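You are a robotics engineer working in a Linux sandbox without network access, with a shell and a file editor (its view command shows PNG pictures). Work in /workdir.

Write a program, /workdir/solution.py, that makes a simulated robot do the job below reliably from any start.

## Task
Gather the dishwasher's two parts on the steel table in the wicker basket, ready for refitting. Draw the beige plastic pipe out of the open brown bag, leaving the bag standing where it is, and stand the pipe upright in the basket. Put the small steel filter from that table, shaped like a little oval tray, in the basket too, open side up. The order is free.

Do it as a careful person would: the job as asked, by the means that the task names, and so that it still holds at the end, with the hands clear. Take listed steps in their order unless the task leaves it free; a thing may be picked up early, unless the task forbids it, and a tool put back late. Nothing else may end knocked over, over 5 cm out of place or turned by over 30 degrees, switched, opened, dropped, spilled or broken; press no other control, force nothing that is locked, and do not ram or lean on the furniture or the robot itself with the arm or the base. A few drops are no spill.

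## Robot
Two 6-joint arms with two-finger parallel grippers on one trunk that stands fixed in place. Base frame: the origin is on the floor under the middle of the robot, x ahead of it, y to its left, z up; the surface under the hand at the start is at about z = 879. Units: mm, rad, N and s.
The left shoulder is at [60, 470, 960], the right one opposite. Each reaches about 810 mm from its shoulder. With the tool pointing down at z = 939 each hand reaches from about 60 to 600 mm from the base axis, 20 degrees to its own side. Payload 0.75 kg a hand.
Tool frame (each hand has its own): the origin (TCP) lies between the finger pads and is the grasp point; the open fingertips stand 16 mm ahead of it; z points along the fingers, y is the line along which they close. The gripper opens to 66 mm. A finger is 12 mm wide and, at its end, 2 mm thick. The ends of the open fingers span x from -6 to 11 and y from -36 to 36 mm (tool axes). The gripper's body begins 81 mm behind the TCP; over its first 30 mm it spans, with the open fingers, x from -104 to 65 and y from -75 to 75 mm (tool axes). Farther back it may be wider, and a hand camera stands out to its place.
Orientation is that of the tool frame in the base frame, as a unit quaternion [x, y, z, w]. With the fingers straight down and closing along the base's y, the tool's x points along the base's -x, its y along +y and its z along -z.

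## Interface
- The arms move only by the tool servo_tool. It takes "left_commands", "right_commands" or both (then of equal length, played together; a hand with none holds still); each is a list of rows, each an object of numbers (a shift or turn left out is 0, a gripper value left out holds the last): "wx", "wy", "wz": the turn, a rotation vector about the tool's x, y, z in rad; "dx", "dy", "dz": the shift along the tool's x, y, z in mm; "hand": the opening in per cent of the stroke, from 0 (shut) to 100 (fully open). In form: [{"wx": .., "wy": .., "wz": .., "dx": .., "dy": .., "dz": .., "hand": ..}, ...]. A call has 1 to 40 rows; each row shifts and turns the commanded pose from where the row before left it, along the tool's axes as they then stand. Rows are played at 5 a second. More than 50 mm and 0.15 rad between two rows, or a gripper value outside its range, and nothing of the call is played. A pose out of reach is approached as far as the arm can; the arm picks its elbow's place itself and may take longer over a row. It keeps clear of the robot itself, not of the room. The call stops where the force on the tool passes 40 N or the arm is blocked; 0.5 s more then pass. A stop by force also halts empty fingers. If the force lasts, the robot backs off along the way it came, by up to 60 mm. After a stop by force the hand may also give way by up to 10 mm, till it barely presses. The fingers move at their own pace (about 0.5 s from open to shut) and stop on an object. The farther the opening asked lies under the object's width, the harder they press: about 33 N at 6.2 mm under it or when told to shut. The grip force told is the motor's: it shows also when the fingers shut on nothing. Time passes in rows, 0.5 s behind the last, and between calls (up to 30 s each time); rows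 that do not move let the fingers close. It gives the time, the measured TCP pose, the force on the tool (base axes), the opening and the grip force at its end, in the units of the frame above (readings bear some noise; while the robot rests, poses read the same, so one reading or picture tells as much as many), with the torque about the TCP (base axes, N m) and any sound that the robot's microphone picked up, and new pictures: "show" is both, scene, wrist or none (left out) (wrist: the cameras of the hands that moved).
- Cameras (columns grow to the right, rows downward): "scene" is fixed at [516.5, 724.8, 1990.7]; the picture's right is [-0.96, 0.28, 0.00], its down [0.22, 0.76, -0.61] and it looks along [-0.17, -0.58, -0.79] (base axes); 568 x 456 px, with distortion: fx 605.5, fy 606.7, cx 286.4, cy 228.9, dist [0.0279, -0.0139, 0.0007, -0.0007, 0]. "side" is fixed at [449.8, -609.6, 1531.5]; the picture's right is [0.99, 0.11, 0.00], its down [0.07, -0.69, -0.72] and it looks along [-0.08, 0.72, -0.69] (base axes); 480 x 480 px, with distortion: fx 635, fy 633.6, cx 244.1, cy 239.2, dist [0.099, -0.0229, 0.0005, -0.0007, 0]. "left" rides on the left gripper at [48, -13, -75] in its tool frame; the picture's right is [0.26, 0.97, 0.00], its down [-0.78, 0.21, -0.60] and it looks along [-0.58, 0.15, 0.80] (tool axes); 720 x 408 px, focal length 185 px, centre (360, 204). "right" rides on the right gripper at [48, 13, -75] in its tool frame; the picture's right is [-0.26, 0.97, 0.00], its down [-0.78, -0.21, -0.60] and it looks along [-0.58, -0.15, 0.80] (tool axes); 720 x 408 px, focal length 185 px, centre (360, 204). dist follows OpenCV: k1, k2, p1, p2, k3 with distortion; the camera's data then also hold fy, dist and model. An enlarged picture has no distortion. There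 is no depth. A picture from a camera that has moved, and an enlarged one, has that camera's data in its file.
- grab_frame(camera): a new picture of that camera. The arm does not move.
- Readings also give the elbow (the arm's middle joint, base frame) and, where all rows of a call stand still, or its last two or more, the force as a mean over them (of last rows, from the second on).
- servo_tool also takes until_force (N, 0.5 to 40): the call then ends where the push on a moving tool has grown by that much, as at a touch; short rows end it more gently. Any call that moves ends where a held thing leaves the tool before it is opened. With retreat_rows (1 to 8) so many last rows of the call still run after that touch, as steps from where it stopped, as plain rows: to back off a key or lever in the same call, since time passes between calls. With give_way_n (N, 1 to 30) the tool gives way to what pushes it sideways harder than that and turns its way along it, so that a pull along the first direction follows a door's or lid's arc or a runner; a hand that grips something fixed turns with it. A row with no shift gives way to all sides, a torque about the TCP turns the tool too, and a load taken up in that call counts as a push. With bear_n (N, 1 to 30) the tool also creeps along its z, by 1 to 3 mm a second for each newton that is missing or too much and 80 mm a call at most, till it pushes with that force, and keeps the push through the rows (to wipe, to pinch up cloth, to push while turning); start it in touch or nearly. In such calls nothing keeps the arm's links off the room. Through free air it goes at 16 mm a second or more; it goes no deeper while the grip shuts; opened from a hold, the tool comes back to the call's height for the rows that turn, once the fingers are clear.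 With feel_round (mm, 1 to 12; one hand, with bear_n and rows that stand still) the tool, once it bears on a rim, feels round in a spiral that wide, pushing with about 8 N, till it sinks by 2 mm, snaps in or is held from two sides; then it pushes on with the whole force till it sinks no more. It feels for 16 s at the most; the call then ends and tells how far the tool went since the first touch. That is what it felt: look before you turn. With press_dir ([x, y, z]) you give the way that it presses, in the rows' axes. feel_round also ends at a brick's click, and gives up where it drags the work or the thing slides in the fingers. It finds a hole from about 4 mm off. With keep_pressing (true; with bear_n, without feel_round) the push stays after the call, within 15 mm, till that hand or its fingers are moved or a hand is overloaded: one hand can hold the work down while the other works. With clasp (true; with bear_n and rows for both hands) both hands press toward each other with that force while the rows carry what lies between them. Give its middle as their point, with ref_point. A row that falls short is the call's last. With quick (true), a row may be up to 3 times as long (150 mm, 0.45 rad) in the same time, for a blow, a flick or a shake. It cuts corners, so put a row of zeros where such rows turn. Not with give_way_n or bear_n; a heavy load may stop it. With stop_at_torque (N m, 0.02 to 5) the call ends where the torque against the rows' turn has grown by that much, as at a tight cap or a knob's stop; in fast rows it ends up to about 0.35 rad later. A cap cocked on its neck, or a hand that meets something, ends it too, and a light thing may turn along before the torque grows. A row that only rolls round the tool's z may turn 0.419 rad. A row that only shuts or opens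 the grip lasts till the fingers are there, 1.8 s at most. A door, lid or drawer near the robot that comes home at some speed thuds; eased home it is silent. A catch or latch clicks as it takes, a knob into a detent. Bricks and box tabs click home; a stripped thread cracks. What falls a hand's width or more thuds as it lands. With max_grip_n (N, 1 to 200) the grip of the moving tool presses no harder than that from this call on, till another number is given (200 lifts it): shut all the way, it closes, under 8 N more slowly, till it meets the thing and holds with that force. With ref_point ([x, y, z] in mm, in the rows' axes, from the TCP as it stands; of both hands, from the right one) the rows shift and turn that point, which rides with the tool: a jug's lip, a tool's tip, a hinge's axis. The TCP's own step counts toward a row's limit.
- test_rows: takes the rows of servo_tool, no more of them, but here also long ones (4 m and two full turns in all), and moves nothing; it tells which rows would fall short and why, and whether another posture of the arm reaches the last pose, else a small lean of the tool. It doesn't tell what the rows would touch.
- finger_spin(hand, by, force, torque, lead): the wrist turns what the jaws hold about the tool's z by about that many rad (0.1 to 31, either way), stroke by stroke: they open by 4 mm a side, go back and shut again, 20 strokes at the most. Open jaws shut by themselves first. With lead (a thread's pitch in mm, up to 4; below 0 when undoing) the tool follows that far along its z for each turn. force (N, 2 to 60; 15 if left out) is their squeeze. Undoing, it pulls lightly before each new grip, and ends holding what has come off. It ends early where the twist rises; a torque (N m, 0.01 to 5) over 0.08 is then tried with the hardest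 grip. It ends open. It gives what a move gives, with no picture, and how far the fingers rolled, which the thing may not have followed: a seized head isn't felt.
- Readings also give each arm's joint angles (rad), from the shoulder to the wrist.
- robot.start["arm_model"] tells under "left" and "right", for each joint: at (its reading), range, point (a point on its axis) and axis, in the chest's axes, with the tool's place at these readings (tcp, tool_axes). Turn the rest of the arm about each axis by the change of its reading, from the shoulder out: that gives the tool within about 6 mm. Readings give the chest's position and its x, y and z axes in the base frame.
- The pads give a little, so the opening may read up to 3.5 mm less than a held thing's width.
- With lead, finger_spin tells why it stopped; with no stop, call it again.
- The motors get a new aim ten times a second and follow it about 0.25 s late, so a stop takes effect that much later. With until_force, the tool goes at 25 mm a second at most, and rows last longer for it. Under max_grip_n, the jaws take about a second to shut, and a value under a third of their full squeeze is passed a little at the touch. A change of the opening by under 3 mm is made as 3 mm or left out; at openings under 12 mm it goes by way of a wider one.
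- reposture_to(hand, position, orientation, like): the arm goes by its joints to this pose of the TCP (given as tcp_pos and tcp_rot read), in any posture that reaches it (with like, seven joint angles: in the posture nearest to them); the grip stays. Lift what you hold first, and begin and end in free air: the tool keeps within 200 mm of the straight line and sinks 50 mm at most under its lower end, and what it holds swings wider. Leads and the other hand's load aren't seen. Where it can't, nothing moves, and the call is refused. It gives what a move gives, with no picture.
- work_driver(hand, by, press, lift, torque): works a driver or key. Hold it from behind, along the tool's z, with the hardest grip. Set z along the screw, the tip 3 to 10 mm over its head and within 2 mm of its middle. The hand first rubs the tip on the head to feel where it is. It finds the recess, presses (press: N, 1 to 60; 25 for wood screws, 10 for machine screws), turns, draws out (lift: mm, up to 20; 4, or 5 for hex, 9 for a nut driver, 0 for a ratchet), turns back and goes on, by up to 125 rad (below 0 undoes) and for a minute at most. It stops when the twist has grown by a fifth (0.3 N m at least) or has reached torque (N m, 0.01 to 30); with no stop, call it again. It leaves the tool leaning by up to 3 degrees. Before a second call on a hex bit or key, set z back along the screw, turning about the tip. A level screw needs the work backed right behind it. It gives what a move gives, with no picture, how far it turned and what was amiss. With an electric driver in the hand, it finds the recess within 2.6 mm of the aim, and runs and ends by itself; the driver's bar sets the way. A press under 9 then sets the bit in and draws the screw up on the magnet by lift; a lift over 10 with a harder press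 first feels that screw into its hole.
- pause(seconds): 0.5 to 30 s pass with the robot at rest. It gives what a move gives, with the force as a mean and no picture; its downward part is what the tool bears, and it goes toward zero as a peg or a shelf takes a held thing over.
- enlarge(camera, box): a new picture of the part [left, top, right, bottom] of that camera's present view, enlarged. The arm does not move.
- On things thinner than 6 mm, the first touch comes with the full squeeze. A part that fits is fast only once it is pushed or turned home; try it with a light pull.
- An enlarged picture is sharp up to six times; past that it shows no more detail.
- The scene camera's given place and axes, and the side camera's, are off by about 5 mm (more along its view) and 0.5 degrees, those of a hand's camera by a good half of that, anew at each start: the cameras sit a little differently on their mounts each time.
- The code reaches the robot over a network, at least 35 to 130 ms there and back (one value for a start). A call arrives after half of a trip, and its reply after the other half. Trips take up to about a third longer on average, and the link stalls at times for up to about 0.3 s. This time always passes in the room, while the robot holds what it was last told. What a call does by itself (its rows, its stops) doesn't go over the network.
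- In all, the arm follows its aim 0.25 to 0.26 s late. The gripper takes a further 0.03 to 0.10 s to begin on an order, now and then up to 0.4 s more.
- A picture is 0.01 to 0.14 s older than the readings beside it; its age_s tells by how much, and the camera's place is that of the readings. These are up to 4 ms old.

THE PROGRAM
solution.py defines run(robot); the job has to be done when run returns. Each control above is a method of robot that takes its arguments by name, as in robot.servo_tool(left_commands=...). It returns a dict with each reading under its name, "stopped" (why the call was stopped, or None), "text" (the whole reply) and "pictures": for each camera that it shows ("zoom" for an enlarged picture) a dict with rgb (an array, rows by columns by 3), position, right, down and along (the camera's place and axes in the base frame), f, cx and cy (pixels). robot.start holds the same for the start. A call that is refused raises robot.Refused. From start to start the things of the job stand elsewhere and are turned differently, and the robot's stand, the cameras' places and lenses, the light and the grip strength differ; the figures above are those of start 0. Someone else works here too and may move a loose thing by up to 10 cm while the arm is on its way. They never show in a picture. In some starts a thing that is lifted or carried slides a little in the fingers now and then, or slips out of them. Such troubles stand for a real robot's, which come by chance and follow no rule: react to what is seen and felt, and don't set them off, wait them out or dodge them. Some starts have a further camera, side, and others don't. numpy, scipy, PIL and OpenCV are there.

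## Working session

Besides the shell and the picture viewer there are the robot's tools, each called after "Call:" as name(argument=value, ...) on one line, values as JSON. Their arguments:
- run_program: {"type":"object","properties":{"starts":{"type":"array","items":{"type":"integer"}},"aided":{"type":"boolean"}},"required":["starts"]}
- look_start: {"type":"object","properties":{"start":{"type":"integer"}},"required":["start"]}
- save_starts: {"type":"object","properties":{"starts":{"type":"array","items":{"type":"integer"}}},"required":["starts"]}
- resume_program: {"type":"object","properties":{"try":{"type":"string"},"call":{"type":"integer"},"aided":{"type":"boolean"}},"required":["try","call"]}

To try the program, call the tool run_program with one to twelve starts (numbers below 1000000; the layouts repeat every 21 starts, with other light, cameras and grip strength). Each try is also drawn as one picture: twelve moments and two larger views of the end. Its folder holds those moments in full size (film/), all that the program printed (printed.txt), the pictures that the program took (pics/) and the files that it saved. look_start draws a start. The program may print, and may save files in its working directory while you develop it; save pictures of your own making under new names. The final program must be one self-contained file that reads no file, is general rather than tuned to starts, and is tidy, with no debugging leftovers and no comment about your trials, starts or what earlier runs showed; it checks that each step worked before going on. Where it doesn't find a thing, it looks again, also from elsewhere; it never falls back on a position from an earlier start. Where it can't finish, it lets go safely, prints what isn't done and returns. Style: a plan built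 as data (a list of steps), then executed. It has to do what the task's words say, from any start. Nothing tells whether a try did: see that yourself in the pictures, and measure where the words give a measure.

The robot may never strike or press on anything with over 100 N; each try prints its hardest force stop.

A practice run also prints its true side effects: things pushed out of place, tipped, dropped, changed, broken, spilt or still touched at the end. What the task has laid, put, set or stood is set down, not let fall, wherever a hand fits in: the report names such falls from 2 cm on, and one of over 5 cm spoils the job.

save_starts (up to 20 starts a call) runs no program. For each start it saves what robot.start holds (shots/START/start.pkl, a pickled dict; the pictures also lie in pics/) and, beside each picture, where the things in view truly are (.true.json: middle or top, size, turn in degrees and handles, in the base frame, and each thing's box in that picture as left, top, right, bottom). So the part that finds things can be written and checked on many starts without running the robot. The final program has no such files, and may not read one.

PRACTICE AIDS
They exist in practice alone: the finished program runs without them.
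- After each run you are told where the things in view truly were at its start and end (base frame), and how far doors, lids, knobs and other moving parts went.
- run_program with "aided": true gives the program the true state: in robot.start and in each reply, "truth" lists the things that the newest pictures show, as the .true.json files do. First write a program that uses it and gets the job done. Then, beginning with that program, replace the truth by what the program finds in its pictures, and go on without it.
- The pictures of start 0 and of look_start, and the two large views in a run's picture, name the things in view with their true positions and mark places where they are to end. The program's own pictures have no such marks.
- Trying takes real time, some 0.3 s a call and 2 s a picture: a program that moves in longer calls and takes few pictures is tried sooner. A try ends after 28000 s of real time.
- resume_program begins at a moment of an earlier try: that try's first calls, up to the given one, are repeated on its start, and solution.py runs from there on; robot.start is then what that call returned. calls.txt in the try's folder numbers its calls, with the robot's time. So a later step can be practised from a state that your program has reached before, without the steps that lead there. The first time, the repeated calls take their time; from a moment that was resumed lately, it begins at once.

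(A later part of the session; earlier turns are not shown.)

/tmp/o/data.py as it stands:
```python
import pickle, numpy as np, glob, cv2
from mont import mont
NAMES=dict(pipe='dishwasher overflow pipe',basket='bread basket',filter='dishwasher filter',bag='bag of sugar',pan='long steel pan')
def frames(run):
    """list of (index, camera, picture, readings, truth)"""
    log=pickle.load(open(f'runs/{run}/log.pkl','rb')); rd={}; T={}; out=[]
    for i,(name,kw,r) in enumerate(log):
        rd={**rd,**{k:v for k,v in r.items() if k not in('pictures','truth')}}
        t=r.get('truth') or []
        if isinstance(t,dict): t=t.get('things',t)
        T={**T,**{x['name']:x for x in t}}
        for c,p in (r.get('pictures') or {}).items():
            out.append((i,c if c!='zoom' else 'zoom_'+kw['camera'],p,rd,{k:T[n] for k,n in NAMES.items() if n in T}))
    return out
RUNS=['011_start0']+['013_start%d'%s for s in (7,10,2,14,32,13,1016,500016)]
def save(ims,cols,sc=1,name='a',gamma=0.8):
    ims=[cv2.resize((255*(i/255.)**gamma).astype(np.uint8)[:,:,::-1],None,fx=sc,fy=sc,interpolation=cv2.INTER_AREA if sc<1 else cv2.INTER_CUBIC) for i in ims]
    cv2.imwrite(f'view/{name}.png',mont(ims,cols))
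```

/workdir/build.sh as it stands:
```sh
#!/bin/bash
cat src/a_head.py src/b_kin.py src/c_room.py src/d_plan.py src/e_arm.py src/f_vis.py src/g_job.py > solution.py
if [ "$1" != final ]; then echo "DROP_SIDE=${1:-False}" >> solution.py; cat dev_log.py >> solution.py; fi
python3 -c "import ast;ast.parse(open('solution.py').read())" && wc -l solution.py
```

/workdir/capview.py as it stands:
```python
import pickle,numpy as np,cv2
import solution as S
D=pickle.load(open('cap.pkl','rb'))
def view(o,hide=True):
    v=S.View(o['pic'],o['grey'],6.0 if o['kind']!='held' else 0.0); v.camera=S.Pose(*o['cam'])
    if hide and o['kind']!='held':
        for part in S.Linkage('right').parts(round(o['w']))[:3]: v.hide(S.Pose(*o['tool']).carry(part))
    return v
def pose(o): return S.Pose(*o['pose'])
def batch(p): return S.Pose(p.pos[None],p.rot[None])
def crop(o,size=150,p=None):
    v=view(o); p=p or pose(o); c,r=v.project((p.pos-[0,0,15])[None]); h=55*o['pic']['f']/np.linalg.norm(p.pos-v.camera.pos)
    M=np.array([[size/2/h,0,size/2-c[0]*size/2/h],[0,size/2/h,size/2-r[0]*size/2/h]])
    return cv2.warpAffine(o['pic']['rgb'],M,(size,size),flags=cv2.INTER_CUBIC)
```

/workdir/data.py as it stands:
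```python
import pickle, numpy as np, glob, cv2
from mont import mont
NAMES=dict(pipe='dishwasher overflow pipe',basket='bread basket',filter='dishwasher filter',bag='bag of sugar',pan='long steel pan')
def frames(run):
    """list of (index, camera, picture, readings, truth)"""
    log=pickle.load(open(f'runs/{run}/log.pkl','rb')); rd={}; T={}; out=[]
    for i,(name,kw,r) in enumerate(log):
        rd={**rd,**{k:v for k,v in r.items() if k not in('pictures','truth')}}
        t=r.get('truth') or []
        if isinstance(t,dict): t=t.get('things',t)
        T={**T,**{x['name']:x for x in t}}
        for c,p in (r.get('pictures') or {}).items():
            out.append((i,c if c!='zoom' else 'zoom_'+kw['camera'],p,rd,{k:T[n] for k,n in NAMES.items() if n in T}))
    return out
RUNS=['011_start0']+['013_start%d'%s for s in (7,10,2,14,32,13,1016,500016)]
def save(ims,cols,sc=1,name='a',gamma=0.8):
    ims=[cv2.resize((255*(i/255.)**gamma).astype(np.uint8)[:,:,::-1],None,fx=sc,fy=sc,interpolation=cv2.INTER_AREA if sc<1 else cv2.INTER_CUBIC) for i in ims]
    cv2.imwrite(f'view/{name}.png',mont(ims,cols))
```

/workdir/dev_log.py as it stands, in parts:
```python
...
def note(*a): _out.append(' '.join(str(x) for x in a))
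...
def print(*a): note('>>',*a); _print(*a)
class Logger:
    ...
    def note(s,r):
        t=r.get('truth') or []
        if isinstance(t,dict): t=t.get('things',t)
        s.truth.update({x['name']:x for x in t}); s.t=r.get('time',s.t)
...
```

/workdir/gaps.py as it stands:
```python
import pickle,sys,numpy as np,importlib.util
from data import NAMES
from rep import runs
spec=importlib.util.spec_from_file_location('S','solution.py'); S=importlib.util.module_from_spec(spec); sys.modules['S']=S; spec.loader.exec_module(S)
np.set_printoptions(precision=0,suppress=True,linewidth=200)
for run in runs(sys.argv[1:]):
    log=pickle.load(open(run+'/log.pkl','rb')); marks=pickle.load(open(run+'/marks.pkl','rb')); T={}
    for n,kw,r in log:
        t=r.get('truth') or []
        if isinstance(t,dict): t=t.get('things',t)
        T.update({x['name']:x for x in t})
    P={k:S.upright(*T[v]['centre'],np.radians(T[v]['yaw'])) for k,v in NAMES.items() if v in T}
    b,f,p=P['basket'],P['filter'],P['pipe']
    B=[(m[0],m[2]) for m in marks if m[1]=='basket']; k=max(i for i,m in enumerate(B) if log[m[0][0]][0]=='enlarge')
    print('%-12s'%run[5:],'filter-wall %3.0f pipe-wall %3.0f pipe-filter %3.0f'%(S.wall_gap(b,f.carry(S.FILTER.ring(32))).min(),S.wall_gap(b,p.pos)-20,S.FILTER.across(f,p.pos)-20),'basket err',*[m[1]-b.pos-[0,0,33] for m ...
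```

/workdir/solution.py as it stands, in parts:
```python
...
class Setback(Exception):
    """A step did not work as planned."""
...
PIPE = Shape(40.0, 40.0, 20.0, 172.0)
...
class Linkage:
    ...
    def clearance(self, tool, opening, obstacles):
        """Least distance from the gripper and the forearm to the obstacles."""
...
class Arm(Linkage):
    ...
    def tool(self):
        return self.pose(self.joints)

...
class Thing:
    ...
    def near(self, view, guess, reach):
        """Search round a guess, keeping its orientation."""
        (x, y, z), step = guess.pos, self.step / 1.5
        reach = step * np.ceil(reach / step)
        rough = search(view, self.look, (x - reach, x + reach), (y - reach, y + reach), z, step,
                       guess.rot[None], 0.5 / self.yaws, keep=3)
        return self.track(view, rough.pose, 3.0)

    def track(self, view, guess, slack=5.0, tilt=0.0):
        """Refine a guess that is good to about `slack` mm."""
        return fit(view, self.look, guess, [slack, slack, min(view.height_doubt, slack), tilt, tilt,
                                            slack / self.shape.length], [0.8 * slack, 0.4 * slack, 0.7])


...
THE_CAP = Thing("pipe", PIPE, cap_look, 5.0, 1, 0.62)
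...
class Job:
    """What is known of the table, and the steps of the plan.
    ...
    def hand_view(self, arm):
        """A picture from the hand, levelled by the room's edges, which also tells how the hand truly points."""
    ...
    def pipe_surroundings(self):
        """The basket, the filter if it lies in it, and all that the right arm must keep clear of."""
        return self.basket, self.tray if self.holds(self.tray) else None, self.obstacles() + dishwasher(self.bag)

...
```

Call:
run_program(starts=[840020,600003,600019,500018,600012], aided=true)

```text
start 840020: the program ran to its end; ended at 169 s after 93 calls; force stops 2, the hardest at 40 N; side effects: none; picture: runs/031_start840020/film.png
truly, at the start (base frame, mm): dishwasher overflow pipe middle [508.0, -100.0, 968.0], turned 180.0 degrees; bread basket middle [532.0, 40.0, 911.0], turned 4.0 degrees; dishwasher filter middle [410.0, 250.0, 895.0], turned -89.0 degrees; wash rack middle [625.0, -564.0, 921.0], turned -90.0 degrees; hood washer power switch middle [311.0, -414.0, 728.0], turned to -0.0 degrees (shut 0.0, open 50.0); hood washer spray arm middle [625.0, -564.0, 808.0], turned to 0.0 degrees (shut 0.0, open 360.0); hood washer overflow pipe middle [391.0, -314.0, 720.0], turned -180.0 degrees; bag of sugar middle [508.0, -100.0, 948.0], turned 180.0 degrees; long steel pan middle [550.0, 418.0, 929.0], turned -180.0 degrees; spoon drawer middle [510.0, 48.0, 758.0], slid to 0.0 (shut 0.0, open 384.0)
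truly, at the end (base frame, mm): dishwasher overflow pipe middle [459.0, 69.0, 969.0], turned -141.0 degrees; bread basket middle [532.0, 40.0, 911.0], turned 4.0 degrees; dishwasher filter middle [548.0, 33.0, 899.0], turned 6.0 degrees; soup spoon middle [500.0, 638.0, 884.0], turned -180.0 degrees; fork middle [500.0, 588.0, 884.0], turned 180.0 degrees; wash rack middle [625.0, -564.0, 921.0], turned -90.0 degrees; soup spoon middle [500.0, 538.0, 884.0], turned -180.0 degrees; hood washer spray arm middle [625.0, -564.0, 808.0], turned to 0.0 degrees (shut 0.0, open 360.0); hood washer power switch middle [311.0, -414.0, 728.0], turned to -0.0 degrees (shut 0.0, open 50.0); hood washer start button middle [321.0, -804.0, 740.0], slid to -0.0 (shut 0.0, open 5.0); long steel pan middle [550.0, 418.0, 929.0], turned -180.0 degrees
truly, parts that move: hood washer power switch turns from 0 (shut) to 50 (open) degrees: -0 at the start, -0 to -0 on the way, -0 at the end; hood washer spray arm turns from 0 (shut) to 360 (open) degrees: 0 at the start, 0 to 0 on the way, 0 at the end; spoon drawer slides from 0 (shut) to 384 (open) mm: 0 at the start, 0 to 0 on the way, 0 at the end; hood washer start button slides from 0 (shut) to 5 (open) mm: -0 at the start, -0 to -0 on the way, -0 at the end; ramekin drawer slides from 0 (shut) to 384 (open) mm: 0 at the start, 0 to 0 on the way, 0 at the end
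reach for the filter: the filter is not where it was
Done: the filter lies in the basket, open side up
Done: the pipe stands upright in the basket

start 600003: the program ran to its end; ended at 159 s after 88 calls; force stops 0; side effects: none; picture: runs/031_start600003/film.png
truly, at the start (base frame, mm): dishwasher overflow pipe middle [482.0, -50.0, 968.0], turned 180.0 degrees; bread basket middle [539.0, 110.0, 911.0], turned -13.0 degrees; dishwasher filter middle [328.0, 300.0, 895.0], turned -32.0 degrees; wash rack middle [575.0, -514.0, 921.0], turned -90.0 degrees; hood washer spray arm middle [575.0, -514.0, 808.0], turned to 0.0 degrees (shut 0.0, open 360.0); hood washer power switch middle [261.0, -364.0, 728.0], turned to -0.0 degrees (shut 0.0, open 50.0); hood washer overflow pipe middle [341.0, -264.0, 720.0], turned -180.0 degrees; long steel pan middle [500.0, 468.0, 929.0], turned -180.0 degrees; bag of sugar middle [482.0, -50.0, 948.0], turned 180.0 degrees; spoon drawer middle [460.0, 98.0, 758.0], slid to 0.0 (shut 0.0, open 384.0)
truly, at the end (base frame, mm): dishwasher overflow pipe middle [564.0, 62.0, 969.0], turned 177.0 degrees; bread basket middle [539.0, 110.0, 911.0], turned -13.0 degrees; dishwasher filter middle [504.0, 120.0, 899.0], turned -92.0 degrees; wash rack middle [575.0, -514.0, 921.0], turned -90.0 degrees; hood washer spray arm middle [575.0, -514.0, 808.0], turned to 0.0 degrees (shut 0.0, open 360.0); long steel pan middle [500.0, 468.0, 929.0], turned -180.0 degrees; ramekin drawer middle [460.0, 538.0, 758.0], slid to 0.0 (shut 0.0, open 384.0); hood washer power switch middle [261.0, -364.0, 728.0], turned to -0.0 degrees (shut 0.0, open 50.0)
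truly, parts that move: hood washer spray arm turns from 0 (shut) to 360 (open) degrees: 0 at the start, 0 to 0 on the way, 0 at the end; hood washer power switch turns from 0 (shut) to 50 (open) degrees: -0 at the start, -0 to -0 on the way, -0 at the end; spoon drawer slides from 0 (shut) to 384 (open) mm: 0 at the start, 0 to 0 on the way, 0 at the end; ramekin drawer slides from 0 (shut) to 384 (open) mm: 0 at the start, 0 to 0 on the way, 0 at the end; hood washer start button slides from 0 (shut) to 5 (open) mm: -0 at the start, -0 to -0 on the way, -0 at the end
reach for the filter: the filter is not where it was
Done: the filter lies in the basket, open side up
Done: the pipe stands upright in the basket

start 600019: the program ran to its end; ended at 277 s after 154 calls; force stops 0; side effects: none; picture: runs/031_start600019/film.png
truly, at the start (base frame, mm): dishwasher overflow pipe middle [696.0, -100.0, 968.0], turned 180.0 degrees; bread basket middle [651.0, 57.0, 911.0], turned -165.0 degrees; dishwasher filter middle [549.0, 251.0, 895.0], turned -28.0 degrees; long steel pan middle [500.0, 418.0, 929.0], turned 180.0 degrees; spoon drawer middle [460.0, 48.0, 758.0], slid to 0.0 (shut 0.0, open 384.0)
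truly, at the end (base frame, mm): dishwasher overflow pipe middle [594.0, 9.0, 969.0], turned 177.0 degrees; bread basket middle [651.0, 57.0, 911.0], turned -165.0 degrees; dishwasher filter middle [668.0, 53.0, 899.0], turned -38.0 degrees; fork middle [450.0, 688.0, 884.0], turned 180.0 degrees; soup spoon middle [450.0, 638.0, 884.0], turned 180.0 degrees; wash rack middle [575.0, -564.0, 921.0], turned -90.0 degrees; fork middle [450.0, 588.0, 884.0], turned 180.0 degrees; soup spoon middle [450.0, 538.0, 884.0], turned 180.0 degrees; hood washer spray arm middle [575.0, -564.0, 808.0], turned to 0.0 degrees (shut 0.0, open 360.0); long steel pan middle [500.0, 418.0, 929.0], turned 180.0 degrees; hood washer power switch middle [261.0, -414.0, 728.0], turned to -0.0 degrees (shut 0.0, open 50.0); ramekin drawer middle [460.0, 488.0, 758.0], slid to 0.0 (shut 0.0, open 384.0); hood washer start button middle [271.0, -804.0, 740.0], slid to -0.0 (shut 0.0, open 5.0)
truly, parts that move: spoon drawer slides from 0 (shut) to 384 (open) mm: 0 at the start, 0 to 0 on the way, 0 at the end; ramekin drawer slides from 0 (shut) to 384 (open) mm: 0 at the start, 0 to 0 on the way, 0 at the end; hood washer power switch turns from 0 (shut) to 50 (open) degrees: -0 at the start, -0 to -0 on the way, -0 at the end; hood washer spray arm turns from 0 (shut) to 360 (open) degrees: 0 at the start, 0 to 0 on the way, 0 at the end; hood washer start button slides from 0 (shut) to 5 (open) mm: -0 at the start, -0 to -0 on the way, -0 at the end
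draw the pipe out of the bag: the load slipped out of the right hand
draw the pipe out of the bag: the load slipped out of the right hand
draw the pipe out of the bag: the load slipped out of the right hand
Done: the filter lies in the basket, open side up
Done: the pipe stands upright in the basket

start 500018: the program ran to its end; ended at 163 s after 88 calls; force stops 0; side effects: none; picture: runs/031_start500018/film.png
truly, at the start (base frame, mm): dishwasher overflow pipe middle [467.0, -100.0, 968.0], turned 180.0 degrees; bread basket middle [507.0, 45.0, 911.0], turned -178.0 degrees; dishwasher filter middle [542.0, 244.0, 895.0], turned -34.0 degrees; bag of sugar middle [467.0, -100.0, 948.0], turned 180.0 degrees; long steel pan middle [550.0, 418.0, 929.0], turned -180.0 degrees
truly, at the end (base frame, mm): dishwasher overflow pipe middle [447.0, 64.0, 969.0], turned -153.0 degrees; bread basket middle [507.0, 45.0, 911.0], turned -178.0 degrees; dishwasher filter middle [547.0, 40.0, 899.0], turned -54.0 degrees; wash rack middle [625.0, -564.0, 921.0], turned -90.0 degrees; hood washer spray arm middle [625.0, -564.0, 808.0], turned to 0.0 degrees (shut 0.0, open 360.0); long steel pan middle [550.0, 418.0, 929.0], turned -180.0 degrees
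truly, parts that move: spoon drawer slides from 0 (shut) to 384 (open) mm: 0 at the start, 0 to 0 on the way, 0 at the end; hood washer power switch turns from 0 (shut) to 50 (open) degrees: -0 at the start, -0 to -0 on the way, -0 at the end; hood washer spray arm turns from 0 (shut) to 360 (open) degrees: 0 at the start, 0 to 0 on the way, 0 at the end; hood washer start button slides from 0 (shut) to 5 (open) mm: -0 at the start, -0 to -0 on the way, -0 at the end; ramekin drawer slides from 0 (shut) to 384 (open) mm: 0 at the start, 0 to 0 on the way, 0 at the end
Done: the filter lies in the basket, open side up
Done: the pipe stands upright in the basket

start 600012: the program ran to its end; ended at 173 s after 94 calls; force stops 0; side effects: none; picture: runs/031_start600012/film.png
truly, at the start (base frame, mm): dishwasher overflow pipe middle [401.0, -150.0, 968.0], turned 180.0 degrees; bread basket middle [391.0, 16.0, 911.0], turned 176.0 degrees; dishwasher filter middle [505.0, 196.0, 895.0], turned -59.0 degrees; bag of sugar middle [401.0, -150.0, 948.0], turned 180.0 degrees; long steel pan middle [500.0, 368.0, 929.0], turned -180.0 degrees; spoon drawer middle [460.0, -2.0, 758.0], slid to 0.0 (shut 0.0, open 384.0)
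truly, at the end (base frame, mm): dishwasher overflow pipe middle [446.0, 28.0, 969.0], turned -159.0 degrees; bread basket middle [391.0, 16.0, 911.0], turned 176.0 degrees; dishwasher filter middle [356.0, 13.0, 899.0], turned -74.0 degrees; wash rack middle [575.0, -614.0, 921.0], turned -90.0 degrees; hood washer spray arm middle [575.0, -614.0, 808.0], turned to 0.0 degrees (shut 0.0, open 360.0); hood washer power switch middle [261.0, -464.0, 728.0], turned to -0.0 degrees (shut 0.0, open 50.0); long steel pan middle [500.0, 368.0, 929.0], turned -180.0 degrees; bag of sugar middle [401.0, -150.0, 948.0], turned 180.0 degrees
truly, parts that move: spoon drawer slides from 0 (shut) to 384 (open) mm: 0 at the start, 0 to 0 on the way, 0 at the end; hood washer spray arm turns from 0 (shut) to 360 (open) degrees: 0 at the start, 0 to 0 on the way, 0 at the end; hood washer power switch turns from 0 (shut) to 50 (open) degrees: -0 at the start, -0 to -0 on the way, -0 at the end; ramekin drawer slides from 0 (shut) to 384 (open) mm: 0 at the start, 0 to 0 on the way, 0 at the end
reach for the filter: the filter is not where it was
Done: the filter lies in the basket, open side up
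Done: the pipe stands upright in the basket
```

```bash
cd /workdir && ./build.sh final; for d in runs/030_*; do echo "$d"; for k in "pipe" "held"; do echo -n "   $k: "; grep -E "^     (near|track|held) $k " $d/notes.txt | sed -E 's/.*match ([0-9.-]+).*/\1/' | tr '\n' ' '; echo; done; echo -n "   filter: "; grep -E "^     (near|track|find) filter " $d/notes.txt | sed -E 's/.*match ([0-9.-]+).*/\1/' | tr '\n' ' '; echo; done
```

```text
1375 solution.py
runs/030_*
   pipe: 
   held: 
   filter: grep: runs/030_*/notes.txt: No such file or directory
grep: runs/030_*/notes.txt: No such file or directory
grep: runs/030_*/notes.txt: No such file or directory
```

```bash
cd /workdir; md5sum solution.py; wc -l solution.py; ls runs | tail -8 | tr '\n' ' '; echo; for d in runs/031_*; do echo "$d"; for k in "pipe" "held"; do echo -n "   $k: "; grep -E "^     (near|track|held) $k " $d/notes.txt | sed -E 's/.*match ([0-9.-]+).*/\1/' | tr '\n' ' '; echo; done; echo -n "   filter: "; grep -E "^     (near|track|find) filter " $d/notes.txt | sed -E 's/.*match ([0-9.-]+).*/\1/' | tr '\n' ' '; echo; done; python3 gaps.py 031 | cut -c1-62
```

```text
c81e2d0b720a6874c2160f9d0e15d446  solution.py
1375 solution.py
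028_start840048 028_start840052 029_start840020 031_start500018 031_start600003 031_start600012 031_start600019 031_start840020 
runs/031_start500018
   pipe: 0.77 0.72 0.76 0.75 0.74 0.83 0.52 0.54 0.54 
   held: 0.67 0.63 0.61 
   filter: 0.59 0.35 0.79 0.80 0.81 0.80 0.84 0.85 0.82 0.81 
runs/031_start600003
   pipe: 0.73 0.78 0.78 0.80 0.85 0.81 0.66 0.65 0.65 
   held: 0.72 0.63 0.65 
   filter: 0.69 0.82 0.78 0.07 0.09 0.72 0.79 0.84 0.79 0.76 0.87 1.07 1.03 
runs/031_start600012
   pipe: 0.82 0.80 0.80 0.74 0.66 0.87 0.57 0.70 0.70 
   held: 0.73 0.71 0.63 
   filter: 0.66 0.77 0.75 0.81 0.10 0.15 0.69 0.77 0.84 0.81 0.83 0.90 1.03 1.01 
runs/031_start600019
   pipe: 0.84 0.83 0.83 0.84 0.80 0.82 0.82 0.83 0.84 0.80 0.83 0.81 0.81 0.82 0.81 0.81 0.80 0.76 0.83 0.82 0.80 0.55 0.70 0.70 
   held: 0.62 0.56 0.63 
   filter: 0.74 0.78 0.75 0.81 0.84 0.84 1.14 1.15 
runs/031_start840020
   pipe: 0.78 0.79 0.73 0.74 0.75 0.73 0.58 0.72 0.72 
   held: 0.67 0.73 0.68 
   filter: 0.71 0.75 0.81 0.07 0.15 0.74 0.77 0.83 0.84 0.69 0.92 1.09 1.13 
031_start500018 filter-wall  19 pipe-wall  29 pipe-filter  36 
031_start600003 filter-wall  24 pipe-wall  12 pipe-filter  18 
031_start600012 filter-wall  20 pipe-wall  34 pipe-filter  37 
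031_start600019 filter-wall  18 pipe-wall  21 pipe-filter  27 
031_start840020 filter-wall  31 pipe-wall  17 pipe-filter  28 
```

```bash
cd /workdir && cp cap.pkl cap_old.pkl && python3 capdata.py 031 && python3 - <<'E'
from capview import *
import importlib.util,sys
sp=importlib.util.spec_from_file_location('O','old/final_v1.py'); O=importlib.util.module_from_spec(sp); sys.modules['O']=O; sp.loader.exec_module(O)
R={}
for o in D:
    if o['kind']=='bag':
        v=view(o); R.setdefault(o['run'],[]).append('%.2f/%.2f'%(O.THE_CAP.track(v,pose(o),4.).match,S.THE_CAP.track(v,pose(o),4.).match))
for r,l in R.items(): print(r,'old/new',*l[:5])
E
./build.sh; cat >> solution.py <<'E'

_follow=Job.follow_cap
def _blind(self,reach=0.0):
    self._n=getattr(self,'_n',0)+1
    if self._n<=2:
        v=self.hand_view(self.right); THE_CAP.near(v,self.pipe,reach)
        note('   OUTLOOK',self._n,self.right.tool.pos.round(),'clear %.0f'%self.right.clearance(self.right.tool,66.0,self.pipe_surroundings()[2]+[(PIPE,self.pipe)]))
        raise Setback('forced')
    if self._n==3: note('   OUTLOOK',self._n,self.right.tool.pos.round(),'clear %.0f'%self.right.clearance(self.right.tool,66.0,self.pipe_surroundings()[2]+[(PIPE,self.pipe)]))
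    return _follow(self,reach)
Job.follow_cap=_blind
E
```

```text
60 Counter({'bag': 40, 'held': 15, 'stood': 5}) 5
031_start500018 old/new 0.77/0.77 0.72/0.72 0.77/0.77 0.75/0.75 0.74/0.74
031_start600003 old/new 0.73/0.73 0.78/0.78 0.78/0.78 0.80/0.80 0.85/0.85
031_start600012 old/new 0.82/0.82 0.80/0.80 0.80/0.80 0.74/0.74 0.66/0.66
031_start600019 old/new 0.84/0.84 0.83/0.83 0.83/0.83 0.84/0.84 0.80/0.80
031_start840020 old/new 0.57/0.78 0.56/0.79 0.57/0.73 0.62/0.74 0.63/0.75
1440 solution.py
```

Call:
run_program(starts=[840020,7,14,0], aided=true)

```text
start 840020: the program ran to its end; ended at 141 s after 82 calls; force stops 1, the hardest at 40 N; side effects: none; picture: runs/032_start840020/film.png
truly, at the start (base frame, mm): dishwasher overflow pipe middle [508.0, -100.0, 968.0], turned 180.0 degrees; bread basket middle [532.0, 40.0, 911.0], turned 4.0 degrees; dishwasher filter middle [410.0, 250.0, 895.0], turned -89.0 degrees; wash rack middle [625.0, -564.0, 921.0], turned -90.0 degrees; hood washer power switch middle [311.0, -414.0, 728.0], turned to -0.0 degrees (shut 0.0, open 50.0); hood washer spray arm middle [625.0, -564.0, 808.0], turned to 0.0 degrees (shut 0.0, open 360.0); hood washer overflow pipe middle [391.0, -314.0, 720.0], turned -180.0 degrees; bag of sugar middle [508.0, -100.0, 948.0], turned 180.0 degrees; long steel pan middle [550.0, 418.0, 929.0], turned -180.0 degrees; spoon drawer middle [510.0, 48.0, 758.0], slid to 0.0 (shut 0.0, open 384.0)
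truly, at the end (base frame, mm): dishwasher overflow pipe middle [466.0, 63.0, 969.0], turned -156.0 degrees; bread basket middle [532.0, 40.0, 911.0], turned 4.0 degrees; dishwasher filter middle [567.0, 42.0, 899.0], turned -140.0 degrees; soup spoon middle [500.0, 638.0, 884.0], turned -180.0 degrees; fork middle [500.0, 588.0, 884.0], turned 180.0 degrees; wash rack middle [625.0, -564.0, 921.0], turned -90.0 degrees; soup spoon middle [500.0, 538.0, 884.0], turned -180.0 degrees; hood washer spray arm middle [625.0, -564.0, 808.0], turned to 0.0 degrees (shut 0.0, open 360.0); hood washer power switch middle [311.0, -414.0, 728.0], turned to -0.0 degrees (shut 0.0, open 50.0); hood washer start button middle [321.0, -804.0, 740.0], slid to -0.0 (shut 0.0, open 5.0); long steel pan middle [550.0, 418.0, 929.0], turned -180.0 degrees
truly, parts that move: hood washer power switch turns from 0 (shut) to 50 (open) degrees: -0 at the start, -0 to -0 on the way, -0 at the end; hood washer spray arm turns from 0 (shut) to 360 (open) degrees: 0 at the start, 0 to 0 on the way, 0 at the end; spoon drawer slides from 0 (shut) to 384 (open) mm: 0 at the start, 0 to 0 on the way, 0 at the end; hood washer start button slides from 0 (shut) to 5 (open) mm: -0 at the start, -0 to -0 on the way, -0 at the end; ramekin drawer slides from 0 (shut) to 384 (open) mm: 0 at the start, 0 to 0 on the way, 0 at the end
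Done: the filter lies in the basket, open side up
Done: the pipe stands upright in the basket

start 7: the program ran to its end; ended at 188 s after 107 calls; force stops 0; side effects: none; picture: runs/032_start7/film.png
truly, at the start (base frame, mm): dishwasher overflow pipe middle [696.0, -100.0, 968.0], turned 180.0 degrees; bread basket middle [651.0, 57.0, 911.0], turned -165.0 degrees; dishwasher filter middle [549.0, 251.0, 895.0], turned -27.0 degrees; wash rack middle [575.0, -564.0, 921.0], turned -90.0 degrees; long steel pan middle [500.0, 418.0, 929.0], turned -180.0 degrees; hood washer spray arm middle [575.0, -564.0, 808.0], turned to 0.0 degrees (shut 0.0, open 360.0); spoon drawer middle [460.0, 48.0, 758.0], slid to 0.0 (shut 0.0, open 384.0)
truly, at the end (base frame, mm): dishwasher overflow pipe middle [597.0, 13.0, 969.0], turned -179.0 degrees; bread basket middle [651.0, 57.0, 911.0], turned -165.0 degrees; dishwasher filter middle [665.0, 57.0, 899.0], turned -38.0 degrees; soup spoon middle [450.0, 638.0, 884.0], turned -180.0 degrees; wash rack middle [575.0, -564.0, 921.0], turned -90.0 degrees; fork middle [450.0, 588.0, 884.0], turned 180.0 degrees; soup spoon middle [450.0, 538.0, 884.0], turned -180.0 degrees; hood washer spray arm middle [575.0, -564.0, 808.0], turned to 0.0 degrees (shut 0.0, open 360.0); long steel pan middle [500.0, 418.0, 929.0], turned -180.0 degrees; hood washer power switch middle [261.0, -414.0, 728.0], turned to -0.0 degrees (shut 0.0, open 50.0); ramekin drawer middle [460.0, 488.0, 758.0], slid to 0.0 (shut 0.0, open 384.0)
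truly, parts that move: hood washer spray arm turns from 0 (shut) to 360 (open) degrees: 0 at the start, 0 to 0 on the way, 0 at the end; spoon drawer slides from 0 (shut) to 384 (open) mm: 0 at the start, 0 to 0 on the way, 0 at the end; ramekin drawer slides from 0 (shut) to 384 (open) mm: 0 at the start, 0 to 0 on the way, 0 at the end; hood washer power switch turns from 0 (shut) to 50 (open) degrees: -0 at the start, -0 to -0 on the way, -0 at the end; hood washer start button slides from 0 (shut) to 5 (open) mm: -0 at the start, -0 to -0 on the way, -0 at the end
draw the pipe out of the bag: the load slipped out of the right hand
Done: the filter lies in the basket, open side up
Done: the pipe stands upright in the basket

start 14: the program ran to its end; ended at 165 s after 94 calls; force stops 0; side effects: none; picture: runs/032_start14/film.png
truly, at the start (base frame, mm): dishwasher overflow pipe middle [565.0, -200.0, 968.0], turned 180.0 degrees; bread basket middle [565.0, -40.0, 911.0], turned -180.0 degrees; dishwasher filter middle [553.0, 151.0, 895.0], turned 141.0 degrees; wash rack middle [575.0, -664.0, 921.0], turned -90.0 degrees; long steel pan middle [500.0, 318.0, 929.0], turned -180.0 degrees; hood washer spray arm middle [575.0, -664.0, 808.0], turned to 0.0 degrees (shut 0.0, open 360.0); spoon drawer middle [460.0, -52.0, 758.0], slid to 0.0 (shut 0.0, open 384.0)
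truly, at the end (base frame, mm): dishwasher overflow pipe middle [499.0, -65.0, 969.0], turned -142.0 degrees; bread basket middle [565.0, -40.0, 911.0], turned -180.0 degrees; dishwasher filter middle [579.0, -41.0, 899.0], turned 129.0 degrees; fork middle [450.0, 588.0, 884.0], turned 180.0 degrees; wash rack middle [575.0, -664.0, 921.0], turned -90.0 degrees; soup spoon middle [450.0, 538.0, 884.0], turned -180.0 degrees; fork middle [450.0, 488.0, 884.0], turned 180.0 degrees; hood washer spray arm middle [575.0, -664.0, 808.0], turned to 0.0 degrees (shut 0.0, open 360.0); soup spoon middle [450.0, 438.0, 884.0], turned -180.0 degrees; hood washer power switch middle [261.0, -514.0, 728.0], turned to -0.0 degrees (shut 0.0, open 50.0); hood washer overflow pipe middle [341.0, -414.0, 720.0], turned -180.0 degrees; bag of sugar middle [565.0, -200.0, 948.0], turned 180.0 degrees
truly, parts that move: hood washer spray arm turns from 0 (shut) to 360 (open) degrees: 0 at the start, 0 to 0 on the way, 0 at the end; spoon drawer slides from 0 (shut) to 384 (open) mm: 0 at the start, 0 to 0 on the way, 0 at the end; hood washer power switch turns from 0 (shut) to 50 (open) degrees: -0 at the start, -0 to -0 on the way, -0 at the end; ramekin drawer slides from 0 (shut) to 384 (open) mm: 0 at the start, 0 to 0 on the way, 0 at the end
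reach for the filter: the filter is not where it was
Done: the filter lies in the basket, open side up
Done: the pipe stands upright in the basket

start 0: the program ran to its end; ended at 178 s after 100 calls; force stops 0; side effects: none; picture: runs/032_start0/film.png
truly, at the start (base frame, mm): dishwasher overflow pipe middle [401.0, -150.0, 968.0], turned 180.0 degrees; bread basket middle [391.0, 16.0, 911.0], turned 176.0 degrees; dishwasher filter middle [505.0, 196.0, 895.0], turned -59.0 degrees; bag of sugar middle [401.0, -150.0, 948.0], turned 180.0 degrees; long steel pan middle [500.0, 368.0, 929.0], turned -180.0 degrees; spoon drawer middle [460.0, -2.0, 758.0], slid to 0.0 (shut 0.0, open 384.0)
truly, at the end (base frame, mm): dishwasher overflow pipe middle [342.0, 12.0, 969.0], turned -149.0 degrees; bread basket middle [391.0, 16.0, 911.0], turned 176.0 degrees; dishwasher filter middle [439.0, 13.0, 899.0], turned -100.0 degrees; wash rack middle [575.0, -614.0, 921.0], turned -90.0 degrees; hood washer spray arm middle [575.0, -614.0, 808.0], turned to 0.0 degrees (shut 0.0, open 360.0); long steel pan middle [500.0, 368.0, 929.0], turned -180.0 degrees; bag of sugar middle [401.0, -150.0, 948.0], turned -180.0 degrees
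truly, parts that move: spoon drawer slides from 0 (shut) to 384 (open) mm: 0 at the start, 0 to 0 on the way, 0 at the end; hood washer spray arm turns from 0 (shut) to 360 (open) degrees: 0 at the start, 0 to 0 on the way, 0 at the end; hood washer power switch turns from 0 (shut) to 50 (open) degrees: -0 at the start, -0 to -0 on the way, -0 at the end; ramekin drawer slides from 0 (shut) to 384 (open) mm: 0 at the start, 0 to 0 on the way, 0 at the end
reach for the filter: the filter is not where it was
Done: the filter lies in the basket, open side up
Done: the pipe stands upright in the basket
```

```bash
cd /workdir && ./build.sh final; P=$(ls runs | tail -1 | cut -c1-3); for d in runs/${P}_*; do echo $d; sed -n '/== face the pipe/,/== reach for the pipe/p' $d/notes.txt | grep -E "OUTLOOK|near pipe|STOP|REFUSED|>>" | cut -c1-80 | head -9; done
```

```text
1375 solution.py
runs/032_start0
     near pipe #[61] match 0.82 share 1.00 trust 0.82 [ 400. -141. 1056.] yaw 8 
   OUTLOOK 1 [ 311. -141. 1131.] clear 90
     near pipe #[63] match 0.84 share 1.00 trust 0.84 [ 399. -141. 1057.] yaw -2
   OUTLOOK 2 [ 346. -144. 1139.] clear 76
   OUTLOOK 3 [ 338. -141. 1109.] clear 65
     near pipe #[65] match 0.82 share 1.00 trust 0.82 [ 399. -141. 1057.] yaw -6
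     near pipe #[69] match 0.83 share 1.00 trust 0.83 [ 416. -139. 1055.] yaw 11
runs/032_start14
     near pipe #[54] match 0.88 share 1.00 trust 0.88 [ 565. -200. 1056.] yaw 18
   OUTLOOK 1 [ 470. -166. 1124.] clear 87
     near pipe #[56] match 0.86 share 1.00 trust 0.86 [ 567. -200. 1056.] yaw 4 
   OUTLOOK 2 [ 504. -184. 1136.] clear 71
   OUTLOOK 3 [ 496. -178. 1104.] clear 62
     near pipe #[58] match 0.84 share 1.00 trust 0.84 [ 564. -199. 1055.] yaw -8
     near pipe #[62] match 0.89 share 1.00 trust 0.89 [ 567. -206. 1055.] yaw -7
runs/032_start7
     near pipe #[44] match 0.91 share 1.00 trust 0.91 [ 697.  -92. 1053.] yaw -1
   OUTLOOK 1 [ 601. -136. 1111.] clear 73
     near pipe #[46] match 0.79 share 1.00 trust 0.79 [ 700.  -91. 1051.] yaw 11
   OUTLOOK 2 [ 637. -121. 1132.] clear 75
   OUTLOOK 3 [ 630. -127. 1097.] clear 62
     near pipe #[48] match 0.91 share 1.00 trust 0.91 [ 699.  -92. 1052.] yaw 1 
     near pipe #[52] match 0.86 share 1.00 trust 0.86 [ 704.  -98. 1054.] yaw -1
     near pipe #[71] match 0.89 share 1.00 trust 0.89 [ 708.  -98. 1054.] yaw 7 
     near pipe #[75] match 0.87 share 1.00 trust 0.87 [ 707.  -97. 1054.] yaw 3 
runs/032_start840020
     near pipe #[44] match 0.69 share 1.00 trust 0.69 [ 504. -108. 1052.] yaw 6 
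   OUTLOOK 1 [ 403.  -83. 1134.] clear 101
     near pipe #[46] match 0.60 share 1.00 trust 0.60 [ 505. -107. 1052.] yaw 2 
   OUTLOOK 2 [ 439.  -92. 1143.] clear 81
   OUTLOOK 3 [ 430.  -89. 1112.] clear 67
     near pipe #[48] match 0.69 share 1.00 trust 0.69 [ 505. -108. 1051.] yaw -1
     near pipe #[52] match 0.70 share 1.00 trust 0.70 [ 498. -100. 1051.] yaw 0 
```

```bash
cd /workdir && ./build.sh final && cp solution.py old/final_v2.py && md5sum solution.py && awk 'length>120{print FNR": "length}' solution.py; grep -c -i -E "truth|pickle|open\(|trial|debug|harness" solution.py; tail -12 solution.py
```

```text
1375 solution.py
c81e2d0b720a6874c2160f9d0e15d446  solution.py
0
    attempt("withdraw", Job.withdraw, job)


def run(robot):
    job = Job(robot)
    attempt("clear the view", Job.clear_view, job)
    for goal in PLAN:
        pursue(goal, job)
    for goal in PLAN:
        done = attempt("last look", goal.look, job) and goal.reached(job)
        print(("Done: " if done else "NOT DONE: ") + goal.name)
    attempt("withdraw", Job.withdraw, job)
```

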